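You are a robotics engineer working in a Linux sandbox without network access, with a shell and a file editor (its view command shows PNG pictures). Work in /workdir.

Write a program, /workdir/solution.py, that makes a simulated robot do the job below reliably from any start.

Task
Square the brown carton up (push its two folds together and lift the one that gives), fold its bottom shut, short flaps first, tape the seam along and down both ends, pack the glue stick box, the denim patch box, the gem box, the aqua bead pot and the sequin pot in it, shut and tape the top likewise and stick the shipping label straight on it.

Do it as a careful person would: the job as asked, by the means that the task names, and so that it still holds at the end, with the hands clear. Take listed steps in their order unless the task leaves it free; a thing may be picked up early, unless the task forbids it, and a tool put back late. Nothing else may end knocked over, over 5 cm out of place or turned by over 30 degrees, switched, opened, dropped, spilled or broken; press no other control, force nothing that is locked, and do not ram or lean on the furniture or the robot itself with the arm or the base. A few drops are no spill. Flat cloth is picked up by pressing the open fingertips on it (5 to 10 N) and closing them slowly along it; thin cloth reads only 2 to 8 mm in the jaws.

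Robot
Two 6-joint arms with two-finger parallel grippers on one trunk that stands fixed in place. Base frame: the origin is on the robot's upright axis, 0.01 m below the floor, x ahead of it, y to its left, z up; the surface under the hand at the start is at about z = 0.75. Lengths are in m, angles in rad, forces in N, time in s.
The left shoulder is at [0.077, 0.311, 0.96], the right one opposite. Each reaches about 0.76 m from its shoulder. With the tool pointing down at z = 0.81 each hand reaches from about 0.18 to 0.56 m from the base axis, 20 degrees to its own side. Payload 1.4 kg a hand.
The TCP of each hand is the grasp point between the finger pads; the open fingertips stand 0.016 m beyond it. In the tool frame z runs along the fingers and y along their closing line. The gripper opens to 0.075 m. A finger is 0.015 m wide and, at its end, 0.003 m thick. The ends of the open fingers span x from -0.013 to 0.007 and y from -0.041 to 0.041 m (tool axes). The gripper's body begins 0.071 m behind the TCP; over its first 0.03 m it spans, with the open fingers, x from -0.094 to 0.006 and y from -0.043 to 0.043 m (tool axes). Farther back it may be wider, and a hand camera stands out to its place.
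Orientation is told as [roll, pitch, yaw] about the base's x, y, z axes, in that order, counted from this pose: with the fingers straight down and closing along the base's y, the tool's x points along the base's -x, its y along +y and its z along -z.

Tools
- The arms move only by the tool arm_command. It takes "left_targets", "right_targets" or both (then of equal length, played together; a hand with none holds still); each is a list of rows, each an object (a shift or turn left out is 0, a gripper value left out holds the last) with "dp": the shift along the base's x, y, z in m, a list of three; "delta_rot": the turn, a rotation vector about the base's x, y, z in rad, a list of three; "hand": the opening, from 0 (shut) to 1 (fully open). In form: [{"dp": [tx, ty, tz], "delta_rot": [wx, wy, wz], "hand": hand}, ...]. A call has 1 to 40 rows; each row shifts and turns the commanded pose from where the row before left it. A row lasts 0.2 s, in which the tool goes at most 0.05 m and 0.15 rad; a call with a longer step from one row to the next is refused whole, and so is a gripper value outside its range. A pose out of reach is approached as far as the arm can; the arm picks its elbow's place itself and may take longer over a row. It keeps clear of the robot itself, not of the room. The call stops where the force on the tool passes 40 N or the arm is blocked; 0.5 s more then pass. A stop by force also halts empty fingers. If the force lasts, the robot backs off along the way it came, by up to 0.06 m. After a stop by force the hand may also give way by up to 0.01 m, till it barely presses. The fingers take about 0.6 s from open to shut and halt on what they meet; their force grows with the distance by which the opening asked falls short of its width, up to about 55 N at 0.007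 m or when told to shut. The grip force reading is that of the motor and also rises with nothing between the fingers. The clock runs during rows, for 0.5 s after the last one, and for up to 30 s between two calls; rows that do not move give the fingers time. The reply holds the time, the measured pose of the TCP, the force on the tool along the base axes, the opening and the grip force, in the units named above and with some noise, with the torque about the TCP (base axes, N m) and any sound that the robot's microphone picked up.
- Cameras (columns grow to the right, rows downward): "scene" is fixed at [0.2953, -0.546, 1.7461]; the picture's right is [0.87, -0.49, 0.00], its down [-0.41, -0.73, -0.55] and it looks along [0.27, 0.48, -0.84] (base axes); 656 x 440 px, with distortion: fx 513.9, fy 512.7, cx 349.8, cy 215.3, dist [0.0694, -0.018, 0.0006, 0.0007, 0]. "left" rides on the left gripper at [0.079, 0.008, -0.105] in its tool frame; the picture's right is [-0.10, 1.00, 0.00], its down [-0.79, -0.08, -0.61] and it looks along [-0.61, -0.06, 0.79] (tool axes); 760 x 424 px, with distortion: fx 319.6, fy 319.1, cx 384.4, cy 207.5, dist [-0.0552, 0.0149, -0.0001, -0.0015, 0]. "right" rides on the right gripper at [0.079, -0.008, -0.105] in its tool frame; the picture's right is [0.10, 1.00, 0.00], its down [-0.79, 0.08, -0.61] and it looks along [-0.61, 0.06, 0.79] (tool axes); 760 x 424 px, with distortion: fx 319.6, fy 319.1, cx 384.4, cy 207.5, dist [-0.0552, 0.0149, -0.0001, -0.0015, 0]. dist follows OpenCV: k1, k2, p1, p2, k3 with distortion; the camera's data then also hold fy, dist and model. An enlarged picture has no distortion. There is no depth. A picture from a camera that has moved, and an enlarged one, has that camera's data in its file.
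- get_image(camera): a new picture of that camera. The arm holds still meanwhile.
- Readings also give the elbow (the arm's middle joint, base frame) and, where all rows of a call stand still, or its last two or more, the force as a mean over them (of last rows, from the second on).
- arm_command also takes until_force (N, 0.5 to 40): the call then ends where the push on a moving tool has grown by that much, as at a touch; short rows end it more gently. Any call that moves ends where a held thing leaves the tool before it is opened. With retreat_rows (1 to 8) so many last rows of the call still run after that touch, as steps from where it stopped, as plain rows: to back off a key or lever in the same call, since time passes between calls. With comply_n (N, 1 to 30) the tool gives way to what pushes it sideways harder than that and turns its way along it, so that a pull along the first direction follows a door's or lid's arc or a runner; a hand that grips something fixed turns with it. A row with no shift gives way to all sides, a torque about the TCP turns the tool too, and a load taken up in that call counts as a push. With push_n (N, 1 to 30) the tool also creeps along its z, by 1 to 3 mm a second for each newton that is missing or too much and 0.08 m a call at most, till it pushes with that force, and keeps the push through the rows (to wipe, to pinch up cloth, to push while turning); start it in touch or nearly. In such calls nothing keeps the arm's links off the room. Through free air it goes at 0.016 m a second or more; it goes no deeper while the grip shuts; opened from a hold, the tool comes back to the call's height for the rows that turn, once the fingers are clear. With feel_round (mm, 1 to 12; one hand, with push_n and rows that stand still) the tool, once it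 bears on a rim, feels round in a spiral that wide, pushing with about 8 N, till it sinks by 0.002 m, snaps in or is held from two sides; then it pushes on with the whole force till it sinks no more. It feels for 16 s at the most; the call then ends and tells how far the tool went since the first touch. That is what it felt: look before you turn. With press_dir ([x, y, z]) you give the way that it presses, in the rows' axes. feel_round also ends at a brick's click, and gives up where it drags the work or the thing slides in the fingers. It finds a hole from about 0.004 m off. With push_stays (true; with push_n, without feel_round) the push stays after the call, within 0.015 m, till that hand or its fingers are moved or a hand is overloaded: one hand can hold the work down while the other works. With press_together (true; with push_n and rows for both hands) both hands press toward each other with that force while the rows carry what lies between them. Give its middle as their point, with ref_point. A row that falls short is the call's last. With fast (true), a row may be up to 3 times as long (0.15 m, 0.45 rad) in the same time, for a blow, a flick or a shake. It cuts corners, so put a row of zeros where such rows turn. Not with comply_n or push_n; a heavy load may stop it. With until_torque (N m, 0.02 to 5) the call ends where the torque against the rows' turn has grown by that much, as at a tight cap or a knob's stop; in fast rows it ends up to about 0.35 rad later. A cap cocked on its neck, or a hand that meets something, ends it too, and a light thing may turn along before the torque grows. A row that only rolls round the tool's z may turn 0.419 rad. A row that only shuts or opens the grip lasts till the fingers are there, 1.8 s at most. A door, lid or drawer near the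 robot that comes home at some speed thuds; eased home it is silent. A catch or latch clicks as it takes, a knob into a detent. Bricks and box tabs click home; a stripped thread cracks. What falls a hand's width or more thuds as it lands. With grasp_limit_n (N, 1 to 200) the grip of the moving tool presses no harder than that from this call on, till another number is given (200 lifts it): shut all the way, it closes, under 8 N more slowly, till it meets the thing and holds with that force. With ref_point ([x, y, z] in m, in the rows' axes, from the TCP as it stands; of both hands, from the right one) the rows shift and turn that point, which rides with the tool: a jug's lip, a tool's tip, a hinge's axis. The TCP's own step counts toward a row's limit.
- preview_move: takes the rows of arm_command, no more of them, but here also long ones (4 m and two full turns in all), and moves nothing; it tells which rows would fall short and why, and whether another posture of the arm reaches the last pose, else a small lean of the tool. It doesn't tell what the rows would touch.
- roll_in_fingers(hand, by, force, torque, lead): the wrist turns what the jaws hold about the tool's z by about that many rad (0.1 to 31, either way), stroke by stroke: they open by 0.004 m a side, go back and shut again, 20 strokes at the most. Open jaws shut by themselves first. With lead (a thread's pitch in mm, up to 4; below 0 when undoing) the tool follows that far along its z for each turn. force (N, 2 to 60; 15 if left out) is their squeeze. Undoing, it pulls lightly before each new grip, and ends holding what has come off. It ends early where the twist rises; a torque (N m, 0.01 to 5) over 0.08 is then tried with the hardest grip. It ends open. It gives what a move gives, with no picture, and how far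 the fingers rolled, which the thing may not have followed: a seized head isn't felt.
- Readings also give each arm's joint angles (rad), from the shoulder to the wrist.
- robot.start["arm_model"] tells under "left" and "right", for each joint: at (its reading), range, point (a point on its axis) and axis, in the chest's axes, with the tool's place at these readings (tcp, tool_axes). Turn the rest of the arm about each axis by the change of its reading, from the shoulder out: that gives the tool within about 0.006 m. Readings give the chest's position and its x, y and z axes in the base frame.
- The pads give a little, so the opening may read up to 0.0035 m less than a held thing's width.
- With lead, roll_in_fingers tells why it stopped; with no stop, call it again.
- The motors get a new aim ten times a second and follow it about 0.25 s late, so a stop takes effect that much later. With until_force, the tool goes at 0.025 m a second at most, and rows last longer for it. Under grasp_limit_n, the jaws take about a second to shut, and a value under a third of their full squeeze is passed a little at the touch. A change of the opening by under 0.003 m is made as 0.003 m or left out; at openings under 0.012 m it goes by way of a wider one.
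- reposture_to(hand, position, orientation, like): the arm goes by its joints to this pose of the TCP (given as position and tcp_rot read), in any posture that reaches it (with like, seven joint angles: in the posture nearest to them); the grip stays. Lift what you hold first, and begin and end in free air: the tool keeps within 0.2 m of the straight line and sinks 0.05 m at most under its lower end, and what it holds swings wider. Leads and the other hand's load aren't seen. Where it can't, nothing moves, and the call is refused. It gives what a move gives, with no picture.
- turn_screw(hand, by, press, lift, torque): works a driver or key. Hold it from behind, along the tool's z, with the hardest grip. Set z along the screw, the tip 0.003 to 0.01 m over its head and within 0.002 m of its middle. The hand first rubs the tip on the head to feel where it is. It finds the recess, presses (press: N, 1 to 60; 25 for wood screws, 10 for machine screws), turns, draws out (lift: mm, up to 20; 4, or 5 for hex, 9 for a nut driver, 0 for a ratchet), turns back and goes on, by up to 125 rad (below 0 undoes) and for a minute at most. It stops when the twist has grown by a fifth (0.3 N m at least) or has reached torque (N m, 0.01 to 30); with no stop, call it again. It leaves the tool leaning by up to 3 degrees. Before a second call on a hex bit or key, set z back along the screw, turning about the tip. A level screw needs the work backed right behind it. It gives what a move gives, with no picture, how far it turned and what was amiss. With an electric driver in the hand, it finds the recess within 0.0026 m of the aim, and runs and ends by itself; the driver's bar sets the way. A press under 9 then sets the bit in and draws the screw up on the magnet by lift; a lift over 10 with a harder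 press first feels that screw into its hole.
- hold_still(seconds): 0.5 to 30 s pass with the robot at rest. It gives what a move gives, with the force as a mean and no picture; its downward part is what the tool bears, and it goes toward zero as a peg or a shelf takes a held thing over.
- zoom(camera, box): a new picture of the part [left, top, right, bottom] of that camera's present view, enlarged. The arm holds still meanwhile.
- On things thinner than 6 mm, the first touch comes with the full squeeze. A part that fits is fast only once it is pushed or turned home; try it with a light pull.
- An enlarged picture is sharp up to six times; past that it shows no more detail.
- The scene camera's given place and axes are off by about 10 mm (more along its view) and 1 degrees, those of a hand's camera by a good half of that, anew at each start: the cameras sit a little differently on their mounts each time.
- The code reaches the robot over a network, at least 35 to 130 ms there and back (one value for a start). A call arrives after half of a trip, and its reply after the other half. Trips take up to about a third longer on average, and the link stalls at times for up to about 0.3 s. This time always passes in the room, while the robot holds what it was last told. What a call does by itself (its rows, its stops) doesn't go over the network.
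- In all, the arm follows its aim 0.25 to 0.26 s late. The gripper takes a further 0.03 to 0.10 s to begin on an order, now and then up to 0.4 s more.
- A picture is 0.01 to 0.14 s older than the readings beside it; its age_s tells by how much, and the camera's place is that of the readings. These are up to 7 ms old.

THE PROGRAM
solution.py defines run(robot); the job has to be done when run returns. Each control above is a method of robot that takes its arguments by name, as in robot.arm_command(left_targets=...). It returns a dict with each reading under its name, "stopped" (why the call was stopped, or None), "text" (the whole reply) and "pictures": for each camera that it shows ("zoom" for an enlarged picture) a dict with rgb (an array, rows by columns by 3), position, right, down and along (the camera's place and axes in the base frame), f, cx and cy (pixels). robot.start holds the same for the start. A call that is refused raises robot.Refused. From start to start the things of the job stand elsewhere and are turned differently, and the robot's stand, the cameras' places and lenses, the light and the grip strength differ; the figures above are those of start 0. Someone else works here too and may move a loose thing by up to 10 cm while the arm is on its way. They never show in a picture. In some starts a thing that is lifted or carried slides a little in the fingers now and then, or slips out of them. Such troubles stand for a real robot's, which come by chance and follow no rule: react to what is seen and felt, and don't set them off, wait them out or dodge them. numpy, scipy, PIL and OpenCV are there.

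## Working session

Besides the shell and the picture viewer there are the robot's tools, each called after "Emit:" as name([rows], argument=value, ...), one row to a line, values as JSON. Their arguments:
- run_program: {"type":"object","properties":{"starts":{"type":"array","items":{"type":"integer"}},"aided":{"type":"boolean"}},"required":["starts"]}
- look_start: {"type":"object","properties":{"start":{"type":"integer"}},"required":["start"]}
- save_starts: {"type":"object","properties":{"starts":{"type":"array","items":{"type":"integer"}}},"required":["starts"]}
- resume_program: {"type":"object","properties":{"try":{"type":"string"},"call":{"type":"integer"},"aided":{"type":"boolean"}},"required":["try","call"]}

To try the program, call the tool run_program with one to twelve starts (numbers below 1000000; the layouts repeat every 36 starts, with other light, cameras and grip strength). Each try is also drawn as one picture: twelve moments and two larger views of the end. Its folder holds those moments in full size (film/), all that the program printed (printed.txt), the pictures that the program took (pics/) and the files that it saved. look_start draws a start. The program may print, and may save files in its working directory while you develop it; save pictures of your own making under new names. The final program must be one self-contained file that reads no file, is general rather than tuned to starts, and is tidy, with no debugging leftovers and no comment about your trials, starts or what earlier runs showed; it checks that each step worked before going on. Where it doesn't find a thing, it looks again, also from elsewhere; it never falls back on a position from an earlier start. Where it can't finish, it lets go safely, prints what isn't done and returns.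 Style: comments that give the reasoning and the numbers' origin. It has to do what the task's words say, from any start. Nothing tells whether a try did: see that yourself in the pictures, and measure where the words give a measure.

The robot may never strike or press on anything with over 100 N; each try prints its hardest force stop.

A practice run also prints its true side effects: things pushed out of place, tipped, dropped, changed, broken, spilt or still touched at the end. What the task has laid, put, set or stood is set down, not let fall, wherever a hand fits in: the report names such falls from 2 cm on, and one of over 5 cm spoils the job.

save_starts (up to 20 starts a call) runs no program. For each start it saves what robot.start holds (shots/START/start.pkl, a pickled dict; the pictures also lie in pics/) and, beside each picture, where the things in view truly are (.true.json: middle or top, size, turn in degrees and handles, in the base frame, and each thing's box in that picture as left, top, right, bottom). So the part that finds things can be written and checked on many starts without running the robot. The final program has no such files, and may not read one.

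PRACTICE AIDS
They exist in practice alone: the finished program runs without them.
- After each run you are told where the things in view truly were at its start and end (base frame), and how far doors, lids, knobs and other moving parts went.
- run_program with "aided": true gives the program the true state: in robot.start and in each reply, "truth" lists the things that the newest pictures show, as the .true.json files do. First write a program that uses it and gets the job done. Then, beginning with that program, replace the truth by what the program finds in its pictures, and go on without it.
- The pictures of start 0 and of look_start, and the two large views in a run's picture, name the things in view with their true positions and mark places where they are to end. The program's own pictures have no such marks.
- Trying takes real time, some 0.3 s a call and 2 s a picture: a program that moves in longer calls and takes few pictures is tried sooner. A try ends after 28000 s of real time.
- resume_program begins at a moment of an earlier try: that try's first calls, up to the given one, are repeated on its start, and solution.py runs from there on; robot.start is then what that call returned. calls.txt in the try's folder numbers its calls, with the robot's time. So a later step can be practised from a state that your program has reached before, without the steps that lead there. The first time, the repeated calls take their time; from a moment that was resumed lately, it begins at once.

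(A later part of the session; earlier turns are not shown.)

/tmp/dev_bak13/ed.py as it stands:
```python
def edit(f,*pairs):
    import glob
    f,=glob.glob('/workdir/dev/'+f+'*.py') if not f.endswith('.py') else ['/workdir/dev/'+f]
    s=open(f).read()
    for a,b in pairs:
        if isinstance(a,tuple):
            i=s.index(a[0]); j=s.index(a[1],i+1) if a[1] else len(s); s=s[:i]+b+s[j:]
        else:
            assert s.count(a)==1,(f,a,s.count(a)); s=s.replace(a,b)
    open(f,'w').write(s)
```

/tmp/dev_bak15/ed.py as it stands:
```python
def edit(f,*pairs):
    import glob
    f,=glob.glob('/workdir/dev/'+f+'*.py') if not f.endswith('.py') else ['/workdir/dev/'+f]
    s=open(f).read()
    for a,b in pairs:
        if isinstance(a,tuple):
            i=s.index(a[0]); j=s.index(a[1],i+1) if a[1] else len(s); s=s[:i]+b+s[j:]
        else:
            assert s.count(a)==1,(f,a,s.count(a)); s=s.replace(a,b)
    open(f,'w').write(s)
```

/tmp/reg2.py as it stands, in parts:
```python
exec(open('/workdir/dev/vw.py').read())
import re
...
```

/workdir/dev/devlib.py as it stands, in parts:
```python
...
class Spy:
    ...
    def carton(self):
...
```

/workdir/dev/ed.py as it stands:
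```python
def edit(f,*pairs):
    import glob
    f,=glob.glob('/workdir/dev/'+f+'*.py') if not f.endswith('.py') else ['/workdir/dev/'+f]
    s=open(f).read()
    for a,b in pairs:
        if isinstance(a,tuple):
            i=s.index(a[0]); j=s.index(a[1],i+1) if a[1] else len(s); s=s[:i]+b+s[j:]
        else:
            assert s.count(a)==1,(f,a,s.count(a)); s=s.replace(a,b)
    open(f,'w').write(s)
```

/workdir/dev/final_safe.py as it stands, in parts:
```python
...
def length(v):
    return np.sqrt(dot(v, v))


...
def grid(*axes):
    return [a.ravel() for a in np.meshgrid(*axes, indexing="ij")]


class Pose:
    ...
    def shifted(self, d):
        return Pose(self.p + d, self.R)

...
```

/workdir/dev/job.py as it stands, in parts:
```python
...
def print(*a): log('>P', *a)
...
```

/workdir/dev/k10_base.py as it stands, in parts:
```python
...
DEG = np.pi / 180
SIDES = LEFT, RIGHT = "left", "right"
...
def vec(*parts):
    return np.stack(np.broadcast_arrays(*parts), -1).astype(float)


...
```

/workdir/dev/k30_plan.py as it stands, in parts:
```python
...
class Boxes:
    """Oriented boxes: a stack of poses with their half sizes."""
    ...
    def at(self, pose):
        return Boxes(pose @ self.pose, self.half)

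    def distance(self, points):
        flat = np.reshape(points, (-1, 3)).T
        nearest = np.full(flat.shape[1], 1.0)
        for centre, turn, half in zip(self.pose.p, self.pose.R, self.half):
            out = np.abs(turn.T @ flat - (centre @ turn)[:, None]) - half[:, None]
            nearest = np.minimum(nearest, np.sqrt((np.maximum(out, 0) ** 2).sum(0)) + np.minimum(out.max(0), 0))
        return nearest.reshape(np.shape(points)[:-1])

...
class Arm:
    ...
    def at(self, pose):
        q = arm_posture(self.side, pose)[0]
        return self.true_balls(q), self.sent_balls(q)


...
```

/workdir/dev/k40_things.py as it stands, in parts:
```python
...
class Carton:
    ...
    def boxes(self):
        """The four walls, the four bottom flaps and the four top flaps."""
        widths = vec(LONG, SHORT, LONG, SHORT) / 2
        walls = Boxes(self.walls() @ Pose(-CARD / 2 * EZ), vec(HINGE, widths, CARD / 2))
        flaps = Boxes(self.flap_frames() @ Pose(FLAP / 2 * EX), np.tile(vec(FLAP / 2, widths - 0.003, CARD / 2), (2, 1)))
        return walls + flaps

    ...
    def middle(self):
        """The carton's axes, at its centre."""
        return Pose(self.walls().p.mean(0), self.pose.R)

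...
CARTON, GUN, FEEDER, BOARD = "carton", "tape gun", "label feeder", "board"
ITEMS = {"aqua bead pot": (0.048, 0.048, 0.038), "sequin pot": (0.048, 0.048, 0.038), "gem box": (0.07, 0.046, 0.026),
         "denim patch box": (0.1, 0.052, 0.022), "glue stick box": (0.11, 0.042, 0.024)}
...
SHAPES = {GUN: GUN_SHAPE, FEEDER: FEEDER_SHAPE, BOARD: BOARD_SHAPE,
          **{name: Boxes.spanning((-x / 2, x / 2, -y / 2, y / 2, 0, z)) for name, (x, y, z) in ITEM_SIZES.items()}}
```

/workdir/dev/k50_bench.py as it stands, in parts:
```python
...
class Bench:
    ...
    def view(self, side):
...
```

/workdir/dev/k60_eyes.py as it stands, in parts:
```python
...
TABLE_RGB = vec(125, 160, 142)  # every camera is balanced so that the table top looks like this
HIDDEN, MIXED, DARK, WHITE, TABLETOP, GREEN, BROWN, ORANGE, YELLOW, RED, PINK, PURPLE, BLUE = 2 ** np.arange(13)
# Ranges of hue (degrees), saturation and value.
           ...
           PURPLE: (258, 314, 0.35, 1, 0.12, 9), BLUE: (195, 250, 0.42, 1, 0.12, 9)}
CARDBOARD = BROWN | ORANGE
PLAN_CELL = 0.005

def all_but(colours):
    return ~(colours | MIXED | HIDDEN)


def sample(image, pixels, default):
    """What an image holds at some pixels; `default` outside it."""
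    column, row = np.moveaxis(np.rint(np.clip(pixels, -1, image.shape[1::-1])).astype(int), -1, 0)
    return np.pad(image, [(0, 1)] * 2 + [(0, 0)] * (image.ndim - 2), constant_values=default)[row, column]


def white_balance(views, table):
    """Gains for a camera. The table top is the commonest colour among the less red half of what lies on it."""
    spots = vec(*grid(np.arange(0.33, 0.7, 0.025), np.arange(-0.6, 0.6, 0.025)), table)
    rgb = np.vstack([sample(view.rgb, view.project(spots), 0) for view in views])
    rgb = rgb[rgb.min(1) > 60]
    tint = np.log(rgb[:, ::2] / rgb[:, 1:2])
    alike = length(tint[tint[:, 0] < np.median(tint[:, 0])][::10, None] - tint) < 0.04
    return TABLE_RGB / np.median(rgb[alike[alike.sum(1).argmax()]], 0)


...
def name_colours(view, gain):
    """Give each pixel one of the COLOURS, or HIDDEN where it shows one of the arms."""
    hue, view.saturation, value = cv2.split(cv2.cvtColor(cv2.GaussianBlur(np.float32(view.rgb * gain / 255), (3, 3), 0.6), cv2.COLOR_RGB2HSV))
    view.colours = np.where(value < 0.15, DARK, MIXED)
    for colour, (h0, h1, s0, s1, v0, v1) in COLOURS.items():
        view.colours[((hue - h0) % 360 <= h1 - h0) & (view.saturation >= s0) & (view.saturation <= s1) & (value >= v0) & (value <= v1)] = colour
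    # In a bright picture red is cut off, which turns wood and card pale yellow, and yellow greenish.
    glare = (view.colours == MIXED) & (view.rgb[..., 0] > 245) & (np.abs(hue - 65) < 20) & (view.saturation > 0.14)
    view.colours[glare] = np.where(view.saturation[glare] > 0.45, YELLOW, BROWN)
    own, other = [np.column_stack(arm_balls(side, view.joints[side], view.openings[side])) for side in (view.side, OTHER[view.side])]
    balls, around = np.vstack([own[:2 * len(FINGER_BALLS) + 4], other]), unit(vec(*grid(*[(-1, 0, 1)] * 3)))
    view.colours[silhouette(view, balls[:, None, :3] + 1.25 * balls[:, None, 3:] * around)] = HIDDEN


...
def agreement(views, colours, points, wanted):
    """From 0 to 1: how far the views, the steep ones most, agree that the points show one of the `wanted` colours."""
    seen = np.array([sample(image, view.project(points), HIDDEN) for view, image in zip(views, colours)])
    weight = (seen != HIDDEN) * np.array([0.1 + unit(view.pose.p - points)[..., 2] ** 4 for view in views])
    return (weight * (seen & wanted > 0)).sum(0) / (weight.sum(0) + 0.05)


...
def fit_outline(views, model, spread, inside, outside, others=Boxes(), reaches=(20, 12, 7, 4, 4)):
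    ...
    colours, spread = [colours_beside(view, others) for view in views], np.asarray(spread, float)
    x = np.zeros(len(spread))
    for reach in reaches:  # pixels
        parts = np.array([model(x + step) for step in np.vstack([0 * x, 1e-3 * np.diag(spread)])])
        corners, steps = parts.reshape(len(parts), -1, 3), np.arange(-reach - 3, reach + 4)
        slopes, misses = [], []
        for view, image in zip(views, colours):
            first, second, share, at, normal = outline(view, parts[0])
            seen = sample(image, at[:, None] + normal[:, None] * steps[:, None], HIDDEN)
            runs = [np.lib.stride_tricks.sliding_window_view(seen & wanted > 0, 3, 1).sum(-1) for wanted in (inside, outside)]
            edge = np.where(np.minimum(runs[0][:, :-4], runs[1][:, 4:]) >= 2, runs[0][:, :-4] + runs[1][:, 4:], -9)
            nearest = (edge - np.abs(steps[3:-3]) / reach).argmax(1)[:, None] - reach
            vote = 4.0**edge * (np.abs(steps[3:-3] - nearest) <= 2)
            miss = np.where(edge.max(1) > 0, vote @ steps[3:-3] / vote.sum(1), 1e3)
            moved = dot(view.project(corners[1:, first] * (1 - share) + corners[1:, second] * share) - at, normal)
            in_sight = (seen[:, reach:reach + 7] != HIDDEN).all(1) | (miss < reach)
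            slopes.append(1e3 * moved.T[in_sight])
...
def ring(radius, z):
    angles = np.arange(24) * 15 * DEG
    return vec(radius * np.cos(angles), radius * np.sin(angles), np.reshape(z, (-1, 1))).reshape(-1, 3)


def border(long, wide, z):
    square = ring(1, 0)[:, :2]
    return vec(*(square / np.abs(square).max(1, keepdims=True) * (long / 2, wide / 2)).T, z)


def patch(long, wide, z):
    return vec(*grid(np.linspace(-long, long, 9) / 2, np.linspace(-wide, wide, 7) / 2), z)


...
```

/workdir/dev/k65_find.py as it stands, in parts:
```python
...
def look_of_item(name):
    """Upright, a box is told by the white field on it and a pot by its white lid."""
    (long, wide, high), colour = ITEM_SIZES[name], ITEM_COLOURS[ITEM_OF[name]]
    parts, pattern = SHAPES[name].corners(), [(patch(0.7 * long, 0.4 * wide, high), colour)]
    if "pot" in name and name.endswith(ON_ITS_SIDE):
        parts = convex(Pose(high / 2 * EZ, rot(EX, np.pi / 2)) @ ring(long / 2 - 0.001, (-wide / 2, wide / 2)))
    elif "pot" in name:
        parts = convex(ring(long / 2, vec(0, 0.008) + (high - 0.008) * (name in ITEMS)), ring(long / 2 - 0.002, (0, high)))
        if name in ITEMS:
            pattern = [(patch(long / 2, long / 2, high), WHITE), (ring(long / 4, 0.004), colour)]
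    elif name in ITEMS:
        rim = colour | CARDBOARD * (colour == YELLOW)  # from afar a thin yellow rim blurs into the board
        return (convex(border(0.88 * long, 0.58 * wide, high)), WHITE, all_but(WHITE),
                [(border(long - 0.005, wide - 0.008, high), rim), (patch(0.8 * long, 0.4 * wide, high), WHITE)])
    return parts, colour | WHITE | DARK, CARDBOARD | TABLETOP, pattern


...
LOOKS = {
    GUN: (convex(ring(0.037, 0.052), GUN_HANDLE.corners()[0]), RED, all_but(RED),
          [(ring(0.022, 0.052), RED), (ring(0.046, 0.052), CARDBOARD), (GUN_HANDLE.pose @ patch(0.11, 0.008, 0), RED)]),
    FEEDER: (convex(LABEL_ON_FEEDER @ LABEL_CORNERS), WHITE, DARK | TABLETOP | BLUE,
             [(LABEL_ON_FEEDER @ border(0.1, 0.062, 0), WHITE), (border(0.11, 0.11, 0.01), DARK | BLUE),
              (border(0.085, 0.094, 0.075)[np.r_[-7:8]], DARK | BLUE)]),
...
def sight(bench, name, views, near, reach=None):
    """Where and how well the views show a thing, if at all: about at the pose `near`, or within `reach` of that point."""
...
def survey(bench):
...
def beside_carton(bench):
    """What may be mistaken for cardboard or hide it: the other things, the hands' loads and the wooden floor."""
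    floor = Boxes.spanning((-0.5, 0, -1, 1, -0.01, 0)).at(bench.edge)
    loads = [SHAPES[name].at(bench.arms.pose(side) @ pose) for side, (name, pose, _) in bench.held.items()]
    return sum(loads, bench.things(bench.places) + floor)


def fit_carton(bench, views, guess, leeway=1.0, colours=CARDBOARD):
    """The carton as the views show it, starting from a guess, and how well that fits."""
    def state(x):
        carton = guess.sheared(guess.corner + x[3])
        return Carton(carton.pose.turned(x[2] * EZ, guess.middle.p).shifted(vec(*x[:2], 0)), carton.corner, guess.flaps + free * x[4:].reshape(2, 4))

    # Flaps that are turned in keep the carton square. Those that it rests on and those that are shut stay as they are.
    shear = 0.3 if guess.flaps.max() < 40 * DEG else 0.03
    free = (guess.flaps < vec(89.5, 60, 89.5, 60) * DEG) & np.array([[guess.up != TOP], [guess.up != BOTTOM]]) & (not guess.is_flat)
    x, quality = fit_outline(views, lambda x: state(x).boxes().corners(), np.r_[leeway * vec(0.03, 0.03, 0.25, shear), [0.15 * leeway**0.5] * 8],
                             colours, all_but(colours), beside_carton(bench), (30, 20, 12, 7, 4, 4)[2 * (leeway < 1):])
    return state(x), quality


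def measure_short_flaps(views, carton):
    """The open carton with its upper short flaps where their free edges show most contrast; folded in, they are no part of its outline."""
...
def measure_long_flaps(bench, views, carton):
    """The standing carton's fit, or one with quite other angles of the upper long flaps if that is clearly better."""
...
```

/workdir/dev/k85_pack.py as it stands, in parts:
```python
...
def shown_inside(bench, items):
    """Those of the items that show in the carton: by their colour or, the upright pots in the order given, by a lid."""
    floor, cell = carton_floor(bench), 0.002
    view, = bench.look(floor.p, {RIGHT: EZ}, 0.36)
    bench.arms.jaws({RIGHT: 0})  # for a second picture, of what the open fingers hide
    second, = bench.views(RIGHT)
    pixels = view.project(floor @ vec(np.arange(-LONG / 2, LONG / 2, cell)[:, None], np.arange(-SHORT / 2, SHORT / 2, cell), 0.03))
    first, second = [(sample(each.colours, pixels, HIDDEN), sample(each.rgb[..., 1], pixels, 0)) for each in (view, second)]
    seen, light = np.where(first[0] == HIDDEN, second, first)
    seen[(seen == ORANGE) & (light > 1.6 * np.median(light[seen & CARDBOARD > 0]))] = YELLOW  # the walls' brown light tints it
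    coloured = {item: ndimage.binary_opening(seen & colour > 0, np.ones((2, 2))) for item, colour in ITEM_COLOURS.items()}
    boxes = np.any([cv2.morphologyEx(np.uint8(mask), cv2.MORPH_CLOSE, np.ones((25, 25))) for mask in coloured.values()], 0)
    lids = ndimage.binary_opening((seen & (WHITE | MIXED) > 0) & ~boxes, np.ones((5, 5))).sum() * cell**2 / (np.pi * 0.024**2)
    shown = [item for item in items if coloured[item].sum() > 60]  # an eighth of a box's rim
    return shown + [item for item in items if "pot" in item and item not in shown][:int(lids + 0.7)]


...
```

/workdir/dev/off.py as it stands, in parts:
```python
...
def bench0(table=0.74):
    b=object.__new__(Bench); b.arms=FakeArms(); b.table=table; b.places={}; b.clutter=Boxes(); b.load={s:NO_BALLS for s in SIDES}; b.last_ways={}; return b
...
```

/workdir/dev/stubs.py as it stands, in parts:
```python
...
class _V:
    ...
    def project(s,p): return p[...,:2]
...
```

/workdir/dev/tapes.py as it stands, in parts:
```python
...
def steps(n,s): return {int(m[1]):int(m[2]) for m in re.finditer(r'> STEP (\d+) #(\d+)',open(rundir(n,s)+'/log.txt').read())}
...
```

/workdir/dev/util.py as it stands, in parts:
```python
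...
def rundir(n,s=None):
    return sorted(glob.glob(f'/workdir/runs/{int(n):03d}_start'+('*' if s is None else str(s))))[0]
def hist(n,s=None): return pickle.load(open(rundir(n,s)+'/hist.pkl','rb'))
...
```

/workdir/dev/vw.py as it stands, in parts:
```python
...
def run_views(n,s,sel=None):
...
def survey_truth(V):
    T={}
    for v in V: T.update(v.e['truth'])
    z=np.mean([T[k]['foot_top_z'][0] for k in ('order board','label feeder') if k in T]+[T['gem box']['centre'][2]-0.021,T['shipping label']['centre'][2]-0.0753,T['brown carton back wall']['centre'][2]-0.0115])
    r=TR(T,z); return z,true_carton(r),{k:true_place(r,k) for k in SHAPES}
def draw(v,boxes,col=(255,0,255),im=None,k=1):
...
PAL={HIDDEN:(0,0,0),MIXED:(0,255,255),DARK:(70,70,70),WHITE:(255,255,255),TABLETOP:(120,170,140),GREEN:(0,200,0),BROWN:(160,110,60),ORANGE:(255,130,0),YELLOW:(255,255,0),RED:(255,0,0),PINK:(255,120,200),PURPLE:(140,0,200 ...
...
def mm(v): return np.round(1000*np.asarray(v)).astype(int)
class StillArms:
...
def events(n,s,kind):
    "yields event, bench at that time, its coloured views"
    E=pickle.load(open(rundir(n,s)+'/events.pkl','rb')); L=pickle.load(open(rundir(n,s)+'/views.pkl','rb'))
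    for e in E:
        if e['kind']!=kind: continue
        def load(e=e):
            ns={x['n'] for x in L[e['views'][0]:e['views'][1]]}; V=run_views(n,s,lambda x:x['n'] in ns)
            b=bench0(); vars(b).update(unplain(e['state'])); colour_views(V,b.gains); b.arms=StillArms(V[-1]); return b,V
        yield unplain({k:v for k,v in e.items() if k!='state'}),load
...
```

Emit:
save_starts(starts=[2036,2037,2038,2039,2040,2041,2042,2043,2044,2045,2046,2047,2048,2049,2050,2051,2052,2088,2124,2160])

```text
shots/2036: start.pkl, pics/000_scene.true.json, pics/000_right.true.json, pics/000_left.true.json
shots/2037: start.pkl, pics/000_scene.true.json, pics/000_right.true.json, pics/000_left.true.json
shots/2038: start.pkl, pics/000_scene.true.json, pics/000_right.true.json, pics/000_left.true.json
shots/2039: start.pkl, pics/000_scene.true.json, pics/000_right.true.json, pics/000_left.true.json
shots/2040: start.pkl, pics/000_scene.true.json, pics/000_right.true.json, pics/000_left.true.json
shots/2041: start.pkl, pics/000_scene.true.json, pics/000_right.true.json, pics/000_left.true.json
shots/2042: start.pkl, pics/000_scene.true.json, pics/000_right.true.json, pics/000_left.true.json
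shots/2043: start.pkl, pics/000_scene.true.json, pics/000_right.true.json, pics/000_left.true.json
shots/2044: start.pkl, pics/000_scene.true.json, pics/000_right.true.json, pics/000_left.true.json
shots/2045: start.pkl, pics/000_scene.true.json, pics/000_right.true.json, pics/000_left.true.json
shots/2046: start.pkl, pics/000_scene.true.json, pics/000_right.true.json, pics/000_left.true.json
shots/2047: start.pkl, pics/000_scene.true.json, pics/000_right.true.json, pics/000_left.true.json
shots/2048: start.pkl, pics/000_scene.true.json, pics/000_right.true.json, pics/000_left.true.json
shots/2049: start.pkl, pics/000_scene.true.json, pics/000_right.true.json, pics/000_left.true.json
shots/2050: start.pkl, pics/000_scene.true.json, pics/000_right.true.json, pics/000_left.true.json
shots/2051: start.pkl, pics/000_scene.true.json, pics/000_right.true.json, pics/000_left.true.json
shots/2052: start.pkl, pics/000_scene.true.json, pics/000_right.true.json, pics/000_left.true.json
shots/2088: start.pkl, pics/000_scene.true.json, pics/000_right.true.json, pics/000_left.true.json
shots/2124: start.pkl, pics/000_scene.true.json, pics/000_right.true.json, pics/000_left.true.json
shots/2160: start.pkl, pics/000_scene.true.json, pics/000_right.true.json, pics/000_left.true.json
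```

```bash
cd /workdir && cat > /tmp/b.py <<'E'
import cv2,glob,os,json,numpy as np
seen={}
for d in sorted(glob.glob('/workdir/runs/0[5-7]*_start*'))+glob.glob('/workdir/shots/*'):
    s=int(d.replace('start','/').split('/')[-1])
    if not os.path.exists(d+'/pics/000_left.png'): continue
    if 'runs' in d and not os.path.exists(d+'/pics/010_left.png'): continue
    r=[]
    for k in ('left','right'):
        im=cv2.imread(f'{d}/pics/000_{k}.png'); r+= [(im[:200,:,1]>245).mean(), np.median(im[:200,:,1]), json.load(open(f'{d}/pics/000_{k}.json'))['position']]
    seen[s]=r
print(len(seen))
for i,k in ((0,'left'),(3,'right')):
    print(k,[(s,s%36,round(float(r[i]),2),int(r[i+1])) for s,r in sorted(seen.items(),key=lambda x:-x[1][i+1])[:10]],[(s,int(r[i+1])) for s,r in sorted(seen.items(),key=lambda x:x[1][i+1])[:4]])
print([(s,int(r[1]),r[2]) for s,r in seen.items() if s%36 in (0,29)])
E
python3 /tmp/b.py
```

```text
125
left [(1008, 0, 0.65, 253), (101, 29, 0.0, 203), (2042, 26, 0.03, 198), (69, 33, 0.0, 185), (1035, 27, 0.02, 182), (2046, 30, 0.03, 180), (2027, 11, 0.01, 180), (27, 27, 0.02, 179), (39, 3, 0.0, 175), (2049, 33, 0.0, 173)] [(25, 95), (1032, 99), (2035, 99), (19, 100)]
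right [(12, 12, 0.09, 198), (57, 21, 0.03, 193), (49, 13, 0.09, 188), (16, 16, 0.0, 185), (2029, 13, 0.02, 184), (10, 10, 0.0, 177), (2028, 12, 0.02, 175), (45, 9, 0.0, 174), (2, 2, 0.0, 174), (66, 30, 0.0, 173)] [(104, 93), (32, 95), (2048, 95), (68, 99)]
[(29, 148, [0.3023, 0.3058, 1.0521]), (101, 203, [0.1964, 0.579, 1.0535]), (1008, 253, [0.2414, 0.5325, 1.0612]), (2160, 148, [0.1841, 0.4744, 1.0901]), (2052, 115, [0.1827, 0.4752, 1.0649]), (2124, 141, [0.1839, 0.4736, 1.0976]), (2088, 110, [0.1842, 0.4739, 1.093]), (0, 149, [0.1841, 0.4735, 1.1096]), (2016, 131, [0.1831, 0.4735, 1.0699]), (2045, 146, [0.1964, 0.5777, 1.0554])]
```

```bash
cd /workdir && cat dev/J; grep -n 'GAVE UP' -B14 dev/job.py dev/e*.py dev/devlib.py 2>/dev/null | grep -v '^--' | cut -d- -f3- | head -30; grep -n 'views(\|\.look(\|look_about\|WHITE\|\.rgb' dev/k70_carton.py dev/k75_flaps.py dev/k90_label.py dev/k45_calib.py | cut -c1-210
```

```text
#!/bin/bash
# J "python settings" start [run call]
cd /workdir; echo "$1" > dev/set.py; python3 dev/build.py job.py,set.py $2 $3 $4 && python3 dev/names.py
    _check_gun(b); now = b.held[RIGHT][1]
    EVENTS.append(dict(kind='gun', n=b.robot.n, views=(n0, len(VIEWLOG)), step=b.step, state=st))
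    s = ''
    if 'red tape gun' in fresh(b.robot, n0): s = 'handle err ' + str(mm(b.arms.pose(RIGHT) @ now @ (-0.129, -0.027, 0.029) - b.off - b.robot.truth['red tape gun']['handles'][0]))
    log(f'> #{b.robot.n} gun roller', mm(now @ ROLLER - was @ ROLLER), s)
def experiment(robot, A):
    b = DevBench(robot, A)
    for k, step in list(enumerate(JOB + [TIDYING]))[getattr(b, 'step', 0) if FIRST is None else FIRST:LAST + 1]:
        b.step = k; robot.states[robot.n] = robot.state_fn(); log(f'> STEP {k} #{robot.n} t={A.reply["t"]:.0f}')
        ok = attempt(b, *step)
        if k == 0 and ok and robot.truth:
            robot.seen = set(robot.truth); d = {n: p.p - true_place(robot, n).p for n, p in b.places.items()}; d[CARTON] = b.carton.middle.p - true_carton(robot).middle.p
            b.off = vec(*np.median(list(d.values()), 0)[:2], d[CARTON][2])
            log('> off', mm(b.off), 'worst', max((mm(length((v - b.off)[:2])), n) for n, v in d.items()))
dev/job.py:71:        if not ok: log('> GAVE UP', k); break
dev/k90_label.py:78:        views = sum((bench.look(label.p, {RIGHT: label.R @ eye}, 0.24) for eye in ((-0.7, 0.7, 1), (-0.7, -0.7, 1), (-1, 0, 0.5))), [])
dev/k90_label.py:107:    view, = bench.views(RIGHT)
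dev/k90_label.py:108:    require((sample(view.colours, view.project(label @ patch(0.05, 0.055, 0)), HIDDEN) == WHITE).mean() < 0.3, "the label stayed on its feeder")
dev/k90_label.py:147:    place, quality = max((fit_place(views, convex(LABEL_CORNERS), goal, WHITE, CARDBOARD) for goal in label_places(bench)[::2]), key=lambda fit: fit[1])
dev/k45_calib.py:16:        self.rgb = cv2.undistort(np.asarray(picture["rgb"], np.uint8), matrix, np.array(picture.get("dist", [0] * 5), float))
dev/k45_calib.py:32:        hand = np.mean([other.rgb.max(2) < 95 for other in views if other.side == view.side], 0) > 0.7
dev/k45_calib.py:33:        found, look = sift.detectAndCompute(view.rgb, np.uint8(~ndimage.maximum_filter(hand, 21)))
```

```bash
cd /workdir && dev/J "LAST=0; SUBST=False; TRIES=1" 0 && python3 dev/dry.py 2 | tail -2 && sed -n '70,164p' dev/k90_label.py
```

```text
> GAVE UP 0
dry calls 143 worst margin (np.float64(0.006), 104, 'right', array([ 0.246, -0.055,  1.148]))
    """The hand comes in low from the right, where the feeder stands."""
    return ((x - 0.47) / 0.06) ** 2 + ((y - 0.05) / 0.06) ** 2 + ((yaw - 35) / 30) ** 2


def measure_feeder(bench):
    """The feeder's place, height included, as the label on it shows it from three sides."""
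    for may_have_moved in (True, False):
        label = bench.places[FEEDER] @ LABEL_ON_FEEDER
        views = sum((bench.look(label.p, {RIGHT: label.R @ eye}, 0.24) for eye in ((-0.7, 0.7, 1), (-0.7, -0.7, 1), (-1, 0, 0.5))), [])
        place, quality = fit_place(views, LOOKS[FEEDER][0], bench.places[FEEDER], *LOOKS[FEEDER][1:3], height=0.004)
        if quality > GOOD_FIT:
            return place
        require(may_have_moved, "the label can't be made out on its feeder")
        if not locate(bench, [FEEDER], views, label.p, 0.15):
            find(bench, FEEDER, label.p)


def take_label(bench):
    """Pinch the label off its feeder."""
    arms, label = bench.arms, bench.places[FEEDER] @ LABEL_ON_FEEDER
    stroke = bench.decide("take the label", [plan_taking_label(bench)])[RIGHT]
    bench.travel({RIGHT: stroke[0]}, {RIGHT: LABEL_OPENING})
    arms.move({RIGHT: stroke[0].toward(stroke[1], 0.5)}, speed=0.04)
    arms.settle(RIGHT)
    # Jaws that don't shut fully have caught the feeder's lip as well, so the label is nearer than it looked.
    for nearer in np.outer((0, -0.006, -0.012), label.R[:, 0]):
        arms.move({RIGHT: stroke[1].shifted(nearer)}, speed=0.03)
        arms.settle(RIGHT, tries=2)
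        arms.jaws({RIGHT: 0}, grasp_limit_n=LABEL_GRIP)
        if arms.opening(RIGHT) < 0.002:
            break
        arms.jaws({RIGHT: LABEL_OPENING})
    else:
        raise Failed("the jaws catch on the feeder")
    grip = grip_on_label(bench, arms.pose(RIGHT).shifted(-nearer))
    arms.move({RIGHT: stroke[2].shifted(nearer)}, speed=0.04)
    # In the jaws the label is edge-on to the camera and too thin to feel, but the feeder shows whether it is gone.
    view, = bench.views(RIGHT)
    require((sample(view.colours, view.project(label @ patch(0.05, 0.055, 0)), HIDDEN) == WHITE).mean() < 0.3, "the label stayed on its feeder")
    bench.label_grip, bench.load[RIGHT] = grip, HANGING_LABEL.at(stroke[1].inv() @ label).balls()


def dab(bench, stroke):
    """Press spot by spot, since rubbing would drag the carton along. The last press stays."""
    for k in range(1, len(stroke) - 1, 2):
        bench.arms.move({LEFT: stroke[max(k - 2, 1):k + 1:2]}, speed=0.06, push={LEFT: ZERO})
        bench.arms.move({LEFT: stroke[k + 1]}, speed=0.03, push={LEFT: -LABEL_PRESS * EZ})


def lay_label(bench):
    """Bring the label from its feeder onto the lid. Returns its pose there."""
    arms = bench.arms
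    if bench.label_grip is None:
        bench.rest(LEFT)
        bench.places[FEEDER] = measure_feeder(bench)
        if rate_labelling(bench) > 6:
            bring_carton(bench, None, rate_labelling, labelling_wish)
            bench.rest(LEFT)
            bench.places[FEEDER] = measure_feeder(bench)
        take_label(bench)
    plan, goal, hold = approach(bench, CARTON, "stick the label on", lambda: [plan_laying(bench, goal) for goal in label_places(bench)], 0)
    stroke = plan[RIGHT]
    arms.settle(RIGHT)
    bench.label_grip, bench.load[RIGHT] = None, NO_BALLS
    arms.move({RIGHT: stroke[1:-1]}, speed=0.03)
    bench.travel({LEFT: hold[0]}, {LEFT: 0})
    dab(bench, hold)
    # The glue clings to the lower finger, which is drawn out from under the label while that is held.
    arms.move({RIGHT: stroke[-2].shifted(0.004 * EZ)}, {RIGHT: 0.012}, speed=0.01)
    arms.move({RIGHT: stroke[-1]}, speed=0.02)
    arms.move({LEFT: hold[-1]}, speed=0.06, push={LEFT: ZERO})
    return goal


def label_on_lid(bench):
    """Look at the carton for the label's pose; None if it isn't there."""
    views = find_carton(bench)
    place, quality = max((fit_place(views, convex(LABEL_CORNERS), goal, WHITE, CARDBOARD) for goal in label_places(bench)[::2]), key=lambda fit: fit[1])
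    return place if quality > 0.3 else None


def stick_label(bench):
    arms = bench.arms
    goal = label_on_lid(bench) if bench.label_grip is None else None
    if goal is None:
        goal = lay_label(bench)
    bench.rest(RIGHT)
    for opening in (0.016, 0.054):
        row = bench.choose("press the label on", {LEFT: dabs(goal, np.linspace(0.046, -0.046, 5), opening)}, {LEFT: opening})[LEFT]
        bench.travel({LEFT: row[0]}, {LEFT: opening})
        dab(bench, row)
        arms.move({LEFT: row[-1]}, speed=0.06, push={LEFT: ZERO})
    place = label_on_lid(bench)
    require(place is not None, "the label is not on the carton")
    require(abs(wrap(place.yaw - bench.carton.lid.yaw, np.pi)) < 7 * DEG, "the label is not straight")
```

Emit:
run_program(starts=[1008], aided=true)

```text
start 1008: the program ran to its end; ended at 265 s after 144 calls; force stops 0; side effects: none; picture: runs/077_start1008/film.png
truly, at the start (base frame, m): brown carton middle [0.478, -0.066, 0.739], turned -73.0 degrees; glue stick box middle [0.406, 0.19, 0.758], turned 91.0 degrees; brown carton inside top [0.435, -0.079, 0.826], turned -73.0 degrees; denim patch box middle [0.486, 0.192, 0.757], turned 91.0 degrees; gem box middle [0.568, 0.193, 0.759], turned 91.0 degrees; aqua bead pot middle [0.647, 0.149, 0.765], turned 91.0 degrees; sequin pot middle [0.645, 0.239, 0.765], turned 91.0 degrees; shipping label middle [0.696, -0.415, 0.813], turned -90.0 degrees; brown carton front bottom flap middle [0.388, -0.094, 0.739], turned to 0.0 degrees (shut 90.0, open 0.0); brown carton left bottom flap middle [0.381, -0.059, 0.746], turned to 0.0 degrees (shut 90.0, open 0.0); brown carton back bottom flap middle [0.439, -0.256, 0.749], turned to 0.0 degrees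 (shut 90.0, open 0.0); brown carton left wall middle [0.467, -0.032, 0.746], turned to 2.0 degrees (shut 90.0, open 0.0); brown carton back wall middle [0.528, -0.228, 0.749], turned to 178.0 degrees (shut 90.0, open 0.0); brown carton left top flap middle [0.553, -0.006, 0.746], turned to 0.0 degrees (shut 90.0, open 0.0); brown carton front top flap middle [0.567, -0.038, 0.739], turned to 0.0 degrees (shut 90.0, open 0.0); brown carton back top flap middle [0.618, -0.2, 0.749], turned to 0.0 degrees (shut 90.0, open 0.0)
truly, at the end (base frame, m): brown carton middle [0.478, -0.066, 0.739], turned -73.0 degrees; glue stick box middle [0.406, 0.19, 0.758], turned 91.0 degrees; brown carton inside top [0.435, -0.079, 0.826], turned -73.0 degrees; denim patch box middle [0.486, 0.192, 0.757], turned 91.0 degrees; gem box middle [0.568, 0.193, 0.759], turned 91.0 degrees; aqua bead pot middle [0.647, 0.149, 0.765], turned 91.0 degrees; sequin pot middle [0.645, 0.239, 0.765], turned 91.0 degrees; shipping label middle [0.696, -0.415, 0.813], turned -90.0 degrees; red tape gun middle [0.478, -0.47, 0.767], turned -10.0 degrees; brown carton right bottom flap middle [0.453, -0.288, 0.742], turned to -0.0 degrees (shut 90.0, open 0.0); brown carton back bottom flap middle [0.439, -0.256, 0.749], turned to 0.0 degrees (shut 90.0, open 0.0); brown carton back wall middle [0.528, -0.228, 0.749], turned to 178.0 degrees (shut 90.0, open 0.0)
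truly, parts that move: brown carton front bottom flap turns from 90 (shut) to 0 (open) degrees: 0 at the start, 0 to 0 on the way, 0 at the end; brown carton left bottom flap turns from 90 (shut) to 0 (open) degrees: 0 at the start, 0 to 0 on the way, 0 at the end; brown carton back bottom flap turns from 90 (shut) to 0 (open) degrees: 0 at the start, 0 to 0 on the way, 0 at the end; brown carton left wall turns from 90 (shut) to 0 (open) degrees: 2 at the start, 2 to 2 on the way, 2 at the end; brown carton back wall turns from 90 (shut) to 0 (open) degrees: 178 at the start, 178 to 178 on the way, 178 at the end; brown carton left top flap turns from 90 (shut) to 0 (open) degrees: 0 at the start, 0 to 0 on the way, 0 at the end; brown carton front top flap turns from 90 (shut) to 0 (open) degrees: 0 at the start, 0 to 0 on the way, 0 at the end; brown carton back top flap turns from 90 (shut) to 0 (open) degrees: 0 at the start, 0 to 0 on the way, 0 at the end
```

```bash
cd /workdir && cat /tmp/reg2.py; cat > /tmp/a.py <<'E'
exec(open('/workdir/dev/vw.py').read())
V=run_views(77,1008)[:28]; z,C,P=survey_truth(V)
spots={'table':vec(*grid(np.arange(0.33,0.7,0.025),np.arange(-0.6,0.6,0.025)),z)}
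ob=C.boxes()+sum((SHAPES[k].at(P[k]) for k in (GUN,FEEDER,BOARD)),Boxes()); spots['table']=spots['table'][ob.distance(spots['table'])>0.04]
spots['carton']=C.middle@patch(0.2,0.3,0.004); spots['board']=P[BOARD]@border(0.28,0.17,0.008); spots['hub']=P[GUN]@ring(0.022,0.052); spots['tape']=P[GUN]@ring(0.046,0.052)
for k,p in spots.items():
    for side in SIDES:
        rgb=np.vstack([sample(v.rgb,v.project(p),0) for v in V if v.side==side]); rgb=rgb[rgb.max(1)>90]
        print(k,side,np.percentile(rgb,(10,50,90),axis=0).astype(int).tolist())
print({k:white_balance([v for v in V if v.side==k],z) for k in SIDES})
H=hist(77,1008); print({k:np.round(v/DEG,1) for k,v in H[-1]['offset'].items()})
E
python3 /tmp/a.py
```

```text
exec(open('/workdir/dev/vw.py').read())
import re
for rs in sys.argv[1:]:
    n,s=rs.split(':'); s=int(s)
    call=int(re.search(r'> STEP 1 #(\d+)',open(rundir(n,s)+'/log.txt').read()).group(1))
    V=run_views(n,s,lambda e:e['n']<=call)[:28]; b=bench_at(n,s,call); old=dict(b.places); t=time.time()
    calibrate=lambda b:(V,np.zeros((0,3))); map_table=lambda *a:None
    try: survey(b); print(rs,[int(mm(length(b.places[k].p-old[k].p))) for k in old],round(time.time()-t),end='; ',flush=True)
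    except Exception as e: print(rs,'FAIL',list(b.places),repr(e)[:60])Traceback (most recent call last):
  File "/tmp/a.py", line 2, in <module>
    V=run_views(77,1008)[:28]; z,C,P=survey_truth(V)
                                     ~~~~~~~~~~~~^^^
  File "<string>", line 29, in survey_truth
  File "<string>", line 20, in true_place
KeyError: 'aqua bead pot (upside down)'
```

```bash
cd /workdir && sed -i 's/{k:true_place(r,k) for k in SHAPES}/{k:true_place(r,k) for k in (GUN,FEEDER,BOARD,*ITEMS)}/' dev/vw.py && python3 /tmp/a.py
```

```text
table left [[170, 140, 131], [252, 254, 251], [255, 255, 255]]
table right [[116, 124, 112], [137, 160, 136], [173, 202, 174]]
carton left [[180, 153, 127], [254, 254, 222], [255, 255, 236]]
carton right [[214, 156, 104], [230, 170, 117], [244, 180, 124]]
board left [[229, 186, 85], [254, 254, 253], [255, 255, 255]]
board right [[144, 122, 62], [212, 187, 148], [254, 225, 211]]
hub left [[244, 164, 96], [254, 208, 153], [255, 253, 201]]
hub right [[190, 53, 44], [235, 87, 74], [246, 94, 81]]
tape left [[222, 139, 73], [254, 251, 168], [255, 255, 255]]
tape right [[144, 89, 47], [224, 147, 72], [240, 175, 137]]
{'left': array([0.492, 0.627, 0.559]), 'right': array([0.828, 0.909, 0.953])}
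{'left': array([ 0.1,  0.2,  0.1, -0.5, -0.1, -4.5]), 'right': array([ 0.1,  0.5,  0.5, -1.1,  0.7,  6.7])}
```

```bash
cd /workdir && cat > /tmp/dz.py <<'E'
exec(open('/workdir/dev/vw.py').read())
_nc=name_colours
def dazzle(V,gains,mode,f=1.9):
    for v in V:
        if v.side!=LEFT: continue
        if not hasattr(v,'raw'): v.raw=v.rgb
        v.rgb=np.uint8(np.clip(v.raw*gains[LEFT]/vec(0.828,0.909,0.953)*f,0,254))
        recolour(v,mode)
def recolour(v,mode):
        _nc(v,vec(.5,.5,.5))
        hue=cv2.cvtColor(cv2.GaussianBlur(np.float32(v.rgb/255),(3,3),0.6),cv2.COLOR_RGB2HSV)[...,0]
        v.colours[(v.colours==MIXED)&(v.rgb[...,0]>245)&(np.abs(hue-65)<20)&(v.saturation>0.04)]=BROWN
        v.colours[(v.rgb.min(2)>244)&(v.colours!=HIDDEN)]=mode
E
cat > /tmp/a.py <<'E'
exec(open('/tmp/dz.py').read())
import collections
E=pickle.load(open(rundir(73,100)+'/events.pkl','rb')); print({e['kind']:list(e) for e in E},collections.Counter(e['kind'] for e in E))
V=run_views(77,1008); z,C,P=survey_truth(V); print(len(V))
for mode in (WHITE|TABLETOP,HIDDEN,WHITE):
  for nv in (28,40):
    b=bench0(); b.table=0.75; b.carton=None; b.gains={}
    calibrate=lambda b:(V[:nv],np.zeros((0,3))); b.travel=None
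    name_colours=lambda v,g: recolour(v,mode) if v.side==LEFT else _nc(v,g)
    try: survey(b); print(len(b.clutter.half),mm(b.edge.p),round(b.edge.yaw/DEG),mm(b.clutter.half[:2]))
    except Exception as e: print(repr(e)[:50])
    print(mode,nv,mm(b.carton.middle.p-C.middle.p),{k[:5]:mm(b.places[k].p-P[k].p).tolist() for k in b.places})
E
python3 /tmp/a.py
```

```text
{'moved': ['kind', 'name', 'n', 'views', 'out', 'step', 'state'], 'carton': ['kind', 'n', 'views', 'exp', 'guesses', 'got', 'truth', 'step', 'state'], 'gun': ['kind', 'n', 'views', 'step', 'state']} Counter({'moved': 33, 'carton': 26, 'gun': 2})
52
TypeError("'NoneType' object is not callable")
24 28 [ -5   2 -10] {'tape ': [-1, 1, -11], 'label': [-7, 2, -11], 'aqua ': [-2, 2, -19], 'sequi': [-1, 2, -19], 'gem b': [1, 5, -19], 'denim': [0, -2, -19], 'glue ': [0, 3, -19]}
TypeError("'NoneType' object is not callable")
24 40 [ -7   6 -10] {'tape ': [-1, 1, -10], 'label': [-8, 3, -10], 'aqua ': [-1, 3, -18], 'sequi': [1, 4, -18], 'gem b': [0, 6, -18], 'denim': [-1, 9, -18], 'glue ': [0, 4, -18]}
TypeError("'NoneType' object is not callable")
1 28 [-6  1 -8] {'tape ': [-2, 2, -8], 'label': [-10, 2, -8], 'aqua ': [0, 6, -17], 'gem b': [0, 10, -17], 'denim': [0, 11, -17], 'glue ': [0, 14, -17]}
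8 [315   0 730] -6 [[ 600  340 1000]
 [  32   55   45]]
1 40 [-8  4 -7] {'tape ': [-3, 2, -7], 'label': [-11, 3, -7], 'board': [-5, 3, -7], 'aqua ': [-8, 0, -8], 'sequi': [-7, 0, -8], 'gem b': [-8, 2, -8], 'denim': [-6, 3, -8], 'glue ': [-4, 5, -8]}
TypeError("'NoneType' object is not callable")
8 28 [-6  1 -8] {'tape ': [-2, 2, -8], 'label': [-10, 3, -8], 'glue ': [0, 2, -16]}
TypeError("'NoneType' object is not callable")Traceback (most recent call last):
  File "/tmp/a.py", line 12, in <module>
    print(mode,nv,mm(b.carton.middle.p-C.middle.p),{k[:5]:mm(b.places[k].p-P[k].p).tolist() for k in b.places})
                     ^^^^^^^^^^^^^^^
AttributeError: 'NoneType' object has no attribute 'middle'
```

```bash
cd /workdir && cat > /tmp/a.py <<'E'
exec(open('/tmp/dz.py').read())
s=int(sys.argv[1]); out=[]
modes=(None,WHITE|TABLETOP,HIDDEN)
for e,load in events(73,s,'moved'):
    if e['name'] not in ITEMS or e['out']: continue
    b,V=load(); r=[]
    for mode in modes[:2]:
        if mode: dazzle(V,b.gains,mode)
        for sh in ((0.003,0.003,0),(0.03,0.02,0))[:2 if mode else 1]:
            p,q=sight(b,e['name'],V[:1],b.places[e['name']].shifted(vec(*sh)))
            if not mode: p0=p or b.places[e['name']]
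            r.append(f"{q:.2f}/{mm(length(p.p-p0.p)) if q else '-'}")
    out.append(e['name'][:4]+' '+' '.join(r))
print(s,' | '.join(out)); out=[]
for e,load in list(events(73,s,'carton'))[::2]:
    b,V=load(); r=[]
    for mode in modes:
        if mode: dazzle(V,b.gains,mode)
        c,q=fit_carton(b,V[:2],e['exp'])
        if c.up is not None: c,q=measure_long_flaps(b,V[:2],c)
        if c.is_open: c,q=fit_carton(b,V[:2],measure_short_flaps(V[:2],c),0.3)
        if not mode: c0=c
        r.append(f"{q:.2f}"+(f"/{mm(length(c.middle.p-c0.middle.p))}/{np.abs(c.flaps-c0.flaps).max()/DEG:.0f}" if mode else ''))
    out.append(f"{e['step']}: "+' '.join(r))
print(s,' | '.join(out))
E
export OMP_NUM_THREADS=1 OPENBLAS_NUM_THREADS=1; echo 100 113 | tr ' ' '\n' | xargs -P2 -n1 python3 /tmp/a.py
```

```text
Traceback (most recent call last):
  File "/tmp/a.py", line 11, in <module>
    if not mode: p0=p or b.places[e['name']]
                    ^^^^^^^^^^^^^^^^^^^^^^^^
  File "/workdir/dev/k10_base.py", line 101, in __len__
    return self.shape[0]
           ~~~~~~~~~~^^^
IndexError: tuple index out of range
Traceback (most recent call last):
  File "/tmp/a.py", line 11, in <module>
    if not mode: p0=p or b.places[e['name']]
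                    ^^^^^^^^^^^^^^^^^^^^^^^^
  File "/workdir/dev/k10_base.py", line 101, in __len__
    return self.shape[0]
           ~~~~~~~~~~^^^
IndexError: tuple index out of range
```

```bash
cd /workdir && sed -i "s/p0=p or b.places/p0=p if q else b.places/" /tmp/a.py; export OMP_NUM_THREADS=1 OPENBLAS_NUM_THREADS=1; echo 100 113 | tr ' ' '\n' | xargs -P2 -n1 python3 /tmp/a.py | sed 's/0\././g'
```

```text
113 sequ .63/0 .40/5 .35/36 | glue .87/0 .88/1 .00/- | gem  .78/0 .58/3 .00/- | aqua .66/0 .58/1 .57/32 | deni .88/0 .58/3 .54/31
113 2: .91 .88/1/4 .84/0/2 | 3: .79 .78/0/3 .72/0/8 | 3: .83 .81/0/1 .76/0/0 | 4: .89 .86/2/1 .82/2/2 | 5: .91 .90/0/0 .85/0/0 | 7: .86 .82/0/1 .74/1/6 | 7: .85 .67/1/137 .57/1/137 | 7: .93 .89/0/1 .90/0/1 | 7: .92 .88/0/0 .86/0/3 | 8: .93 .91/1/2 .87/1/2 | 9: .94 .91/0/1 .91/0/1 | 10: .87 .83/1/0 .83/0/0 | 11: .84 .80/1/0 .76/0/0
100 sequ .70/0 .50/9 .63/35 | deni .65/0 .72/1 .33/34 | gem  .78/0 .59/3 .37/38 | glue .88/0 .88/2 .00/-
100 2: .88 .84/1/2 .80/1/6 | 3: .77 .78/0/1 .75/0/1 | 3: .70 .71/1/2 .69/1/4 | 3: .82 .75/1/1 .77/2/1 | 4: .80 .76/0/2 .70/1/9 | 5: .85 .71/2/0 .74/2/5 | 6: .86 .73/0/0 .79/1/2 | 7: .92 .88/0/1 .65/0/140 | 7: .91 .86/0/1 .69/0/149 | 7: .93 .88/0/1 .86/0/2 | 8: .94 .89/0/1 .87/1/1 | 9: .92 .86/0/1 .84/0/2 | 11: .93 .89/1/0 .83/1/0
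```

```bash
cd /workdir && cat > /tmp/e.py <<'E'
exec(open('/workdir/dev/ed.py').read())
edit('k60',('HIDDEN, MIXED, DARK, WHITE, TABLETOP, GREEN, BROWN, ORANGE, YELLOW, RED, PINK, PURPLE, BLUE = 2 ** np.arange(13)',
 'HIDDEN, MIXED, DARK, WHITE, TABLETOP, GREEN, BROWN, ORANGE, YELLOW, RED, PINK, PURPLE, BLUE, GLARE = 2 ** np.arange(14)'),
('CARDBOARD = BROWN | ORANGE\n','CARDBOARD, PALE = BROWN | ORANGE, WHITE | GLARE\n'),
('return ~(colours | MIXED | HIDDEN)','return ~(colours | MIXED | HIDDEN | GLARE)'),
('def white_balance','''def colours_at(image, pixels, wanted):
    """GLARE may be anything light, so it counts as hidden unless it is among the colours `wanted`."""
    seen = sample(image, pixels, HIDDEN)
    return np.where(seen & GLARE & ~wanted, HIDDEN, seen)


def white_balance'''),
('''    return TABLE_RGB / np.median(rgb[alike[alike.sum(1).argmax()]], 0)
''','''    level = np.median(rgb[alike[alike.sum(1).argmax()]], 0)
    return np.where(level > 250, TABLE_RGB[0] / level[0], TABLE_RGB / level)  # red is the last to be cut off
'''),
('''    glare = (view.colours == MIXED) & (view.rgb[..., 0] > 245) & (np.abs(hue - 65) < 20) & (view.saturation > 0.14)
    view.colours[glare] = np.where(view.saturation[glare] > 0.45, YELLOW, BROWN)
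''','''    bleached = (view.colours == MIXED) & (view.rgb[..., 0] > 245) & (np.abs(hue - 65) < 20) & (view.saturation > 0.04)
    view.colours[bleached] = np.where(view.saturation[bleached] > 0.45, YELLOW, BROWN)
    if gain[1] < 0.7:  # so bright that even parts of the table come out white
        view.colours[view.rgb[..., 1:].min(2) > 244] = GLARE
'''),
('seen = np.array([sample(image, view.project(points), HIDDEN) for','seen = np.array([colours_at(image, view.project(points), wanted) for'),
('seen = sample(image, at[:, None] + normal[:, None] * steps[:, None], HIDDEN)','seen = colours_at(image, at[:, None] + normal[:, None] * steps[:, None], inside | outside)'))
edit('k65',('(patch(long / 2, long / 2, high), WHITE)','(patch(long / 2, long / 2, high), PALE)'),
('high)), WHITE, all_but(WHITE),','high)), PALE, all_but(PALE),'),('0.4 * wide, high), WHITE)','0.4 * wide, high), PALE)'),
('LABEL_CORNERS), WHITE, DARK','LABEL_CORNERS), PALE, DARK'),('border(0.1, 0.062, 0), WHITE)','border(0.1, 0.062, 0), PALE)'),
('colours, all_but(colours), beside_carton(bench)','colours, all_but(colours) | GLARE, beside_carton(bench)'))
edit('k85',('seen & (WHITE | MIXED)','seen & (PALE | MIXED)'))
edit('k90',('HIDDEN) == WHITE).mean()','HIDDEN) & PALE > 0).mean()'),('goal, WHITE, CARDBOARD)','goal, PALE, CARDBOARD)'))
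E
python3 /tmp/e.py; cat > /tmp/dz.py <<'E'
exec(open('/workdir/dev/vw.py').read())
PAL[GLARE]=(255,220,255)
def dazzle(V,gains,f=1.9,name=True):
    for v in V:
        if v.side!=LEFT: continue
        if not hasattr(v,'raw'): v.raw=v.rgb
        v.rgb=np.uint8(np.clip(v.raw*gains[LEFT]/vec(0.828,0.909,0.953)*f,0,254))
        if name: name_colours(v,np.full(3,max(.49,.828/f)))
E
cat > /tmp/a.py <<'E'
exec(open('/tmp/dz.py').read())
s=int(sys.argv[1]); out=[]
for e,load in events(73,s,'moved'):
    if 'pot' not in e['name'] or e['out']: continue
    b,V=load(); r=[]; nm=e['name']; L=LOOKS[nm]
    p0,q=sight(b,nm,V[:1],b.places[nm]); dazzle(V,b.gains)
    for o in (0,GLARE):
        LOOKS[nm]=(L[0],L[1],L[2]|o,L[3])
        for sh in ((0.003,0.003,0),(0.03,0.02,0)):
            p,q=sight(b,nm,V[:1],b.places[nm].shifted(vec(*sh)))
            r.append(f"{q:.2f}/{mm(length(p.p-p0.p)) if q else '-'}")
    LOOKS[nm]=L; out.append(nm[:4]+' '+' '.join(r))
print(s,' | '.join(out))
E
export OMP_NUM_THREADS=1 OPENBLAS_NUM_THREADS=1; echo 100 113 117 119 125 130 | tr ' ' '\n' | xargs -P2 -n1 python3 /tmp/a.py | sed 's/0\././g'
```

```text
100 sequ .00/- .00/- .00/- .00/-
113 sequ .00/- .00/- .00/- .00/- | aqua .51/1 .00/- .27/1 .00/-
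117 aqua .42/2 .00/- .00/- .00/-
119 aqua .31/3 .00/- .00/- .00/-
125 sequ .46/0 .00/- .00/- .00/- | aqua .49/0 .00/- .30/0 .00/-
130 sequ .00/- .00/- .00/- .00/- | aqua .26/2 .00/- .00/- .00/-
```

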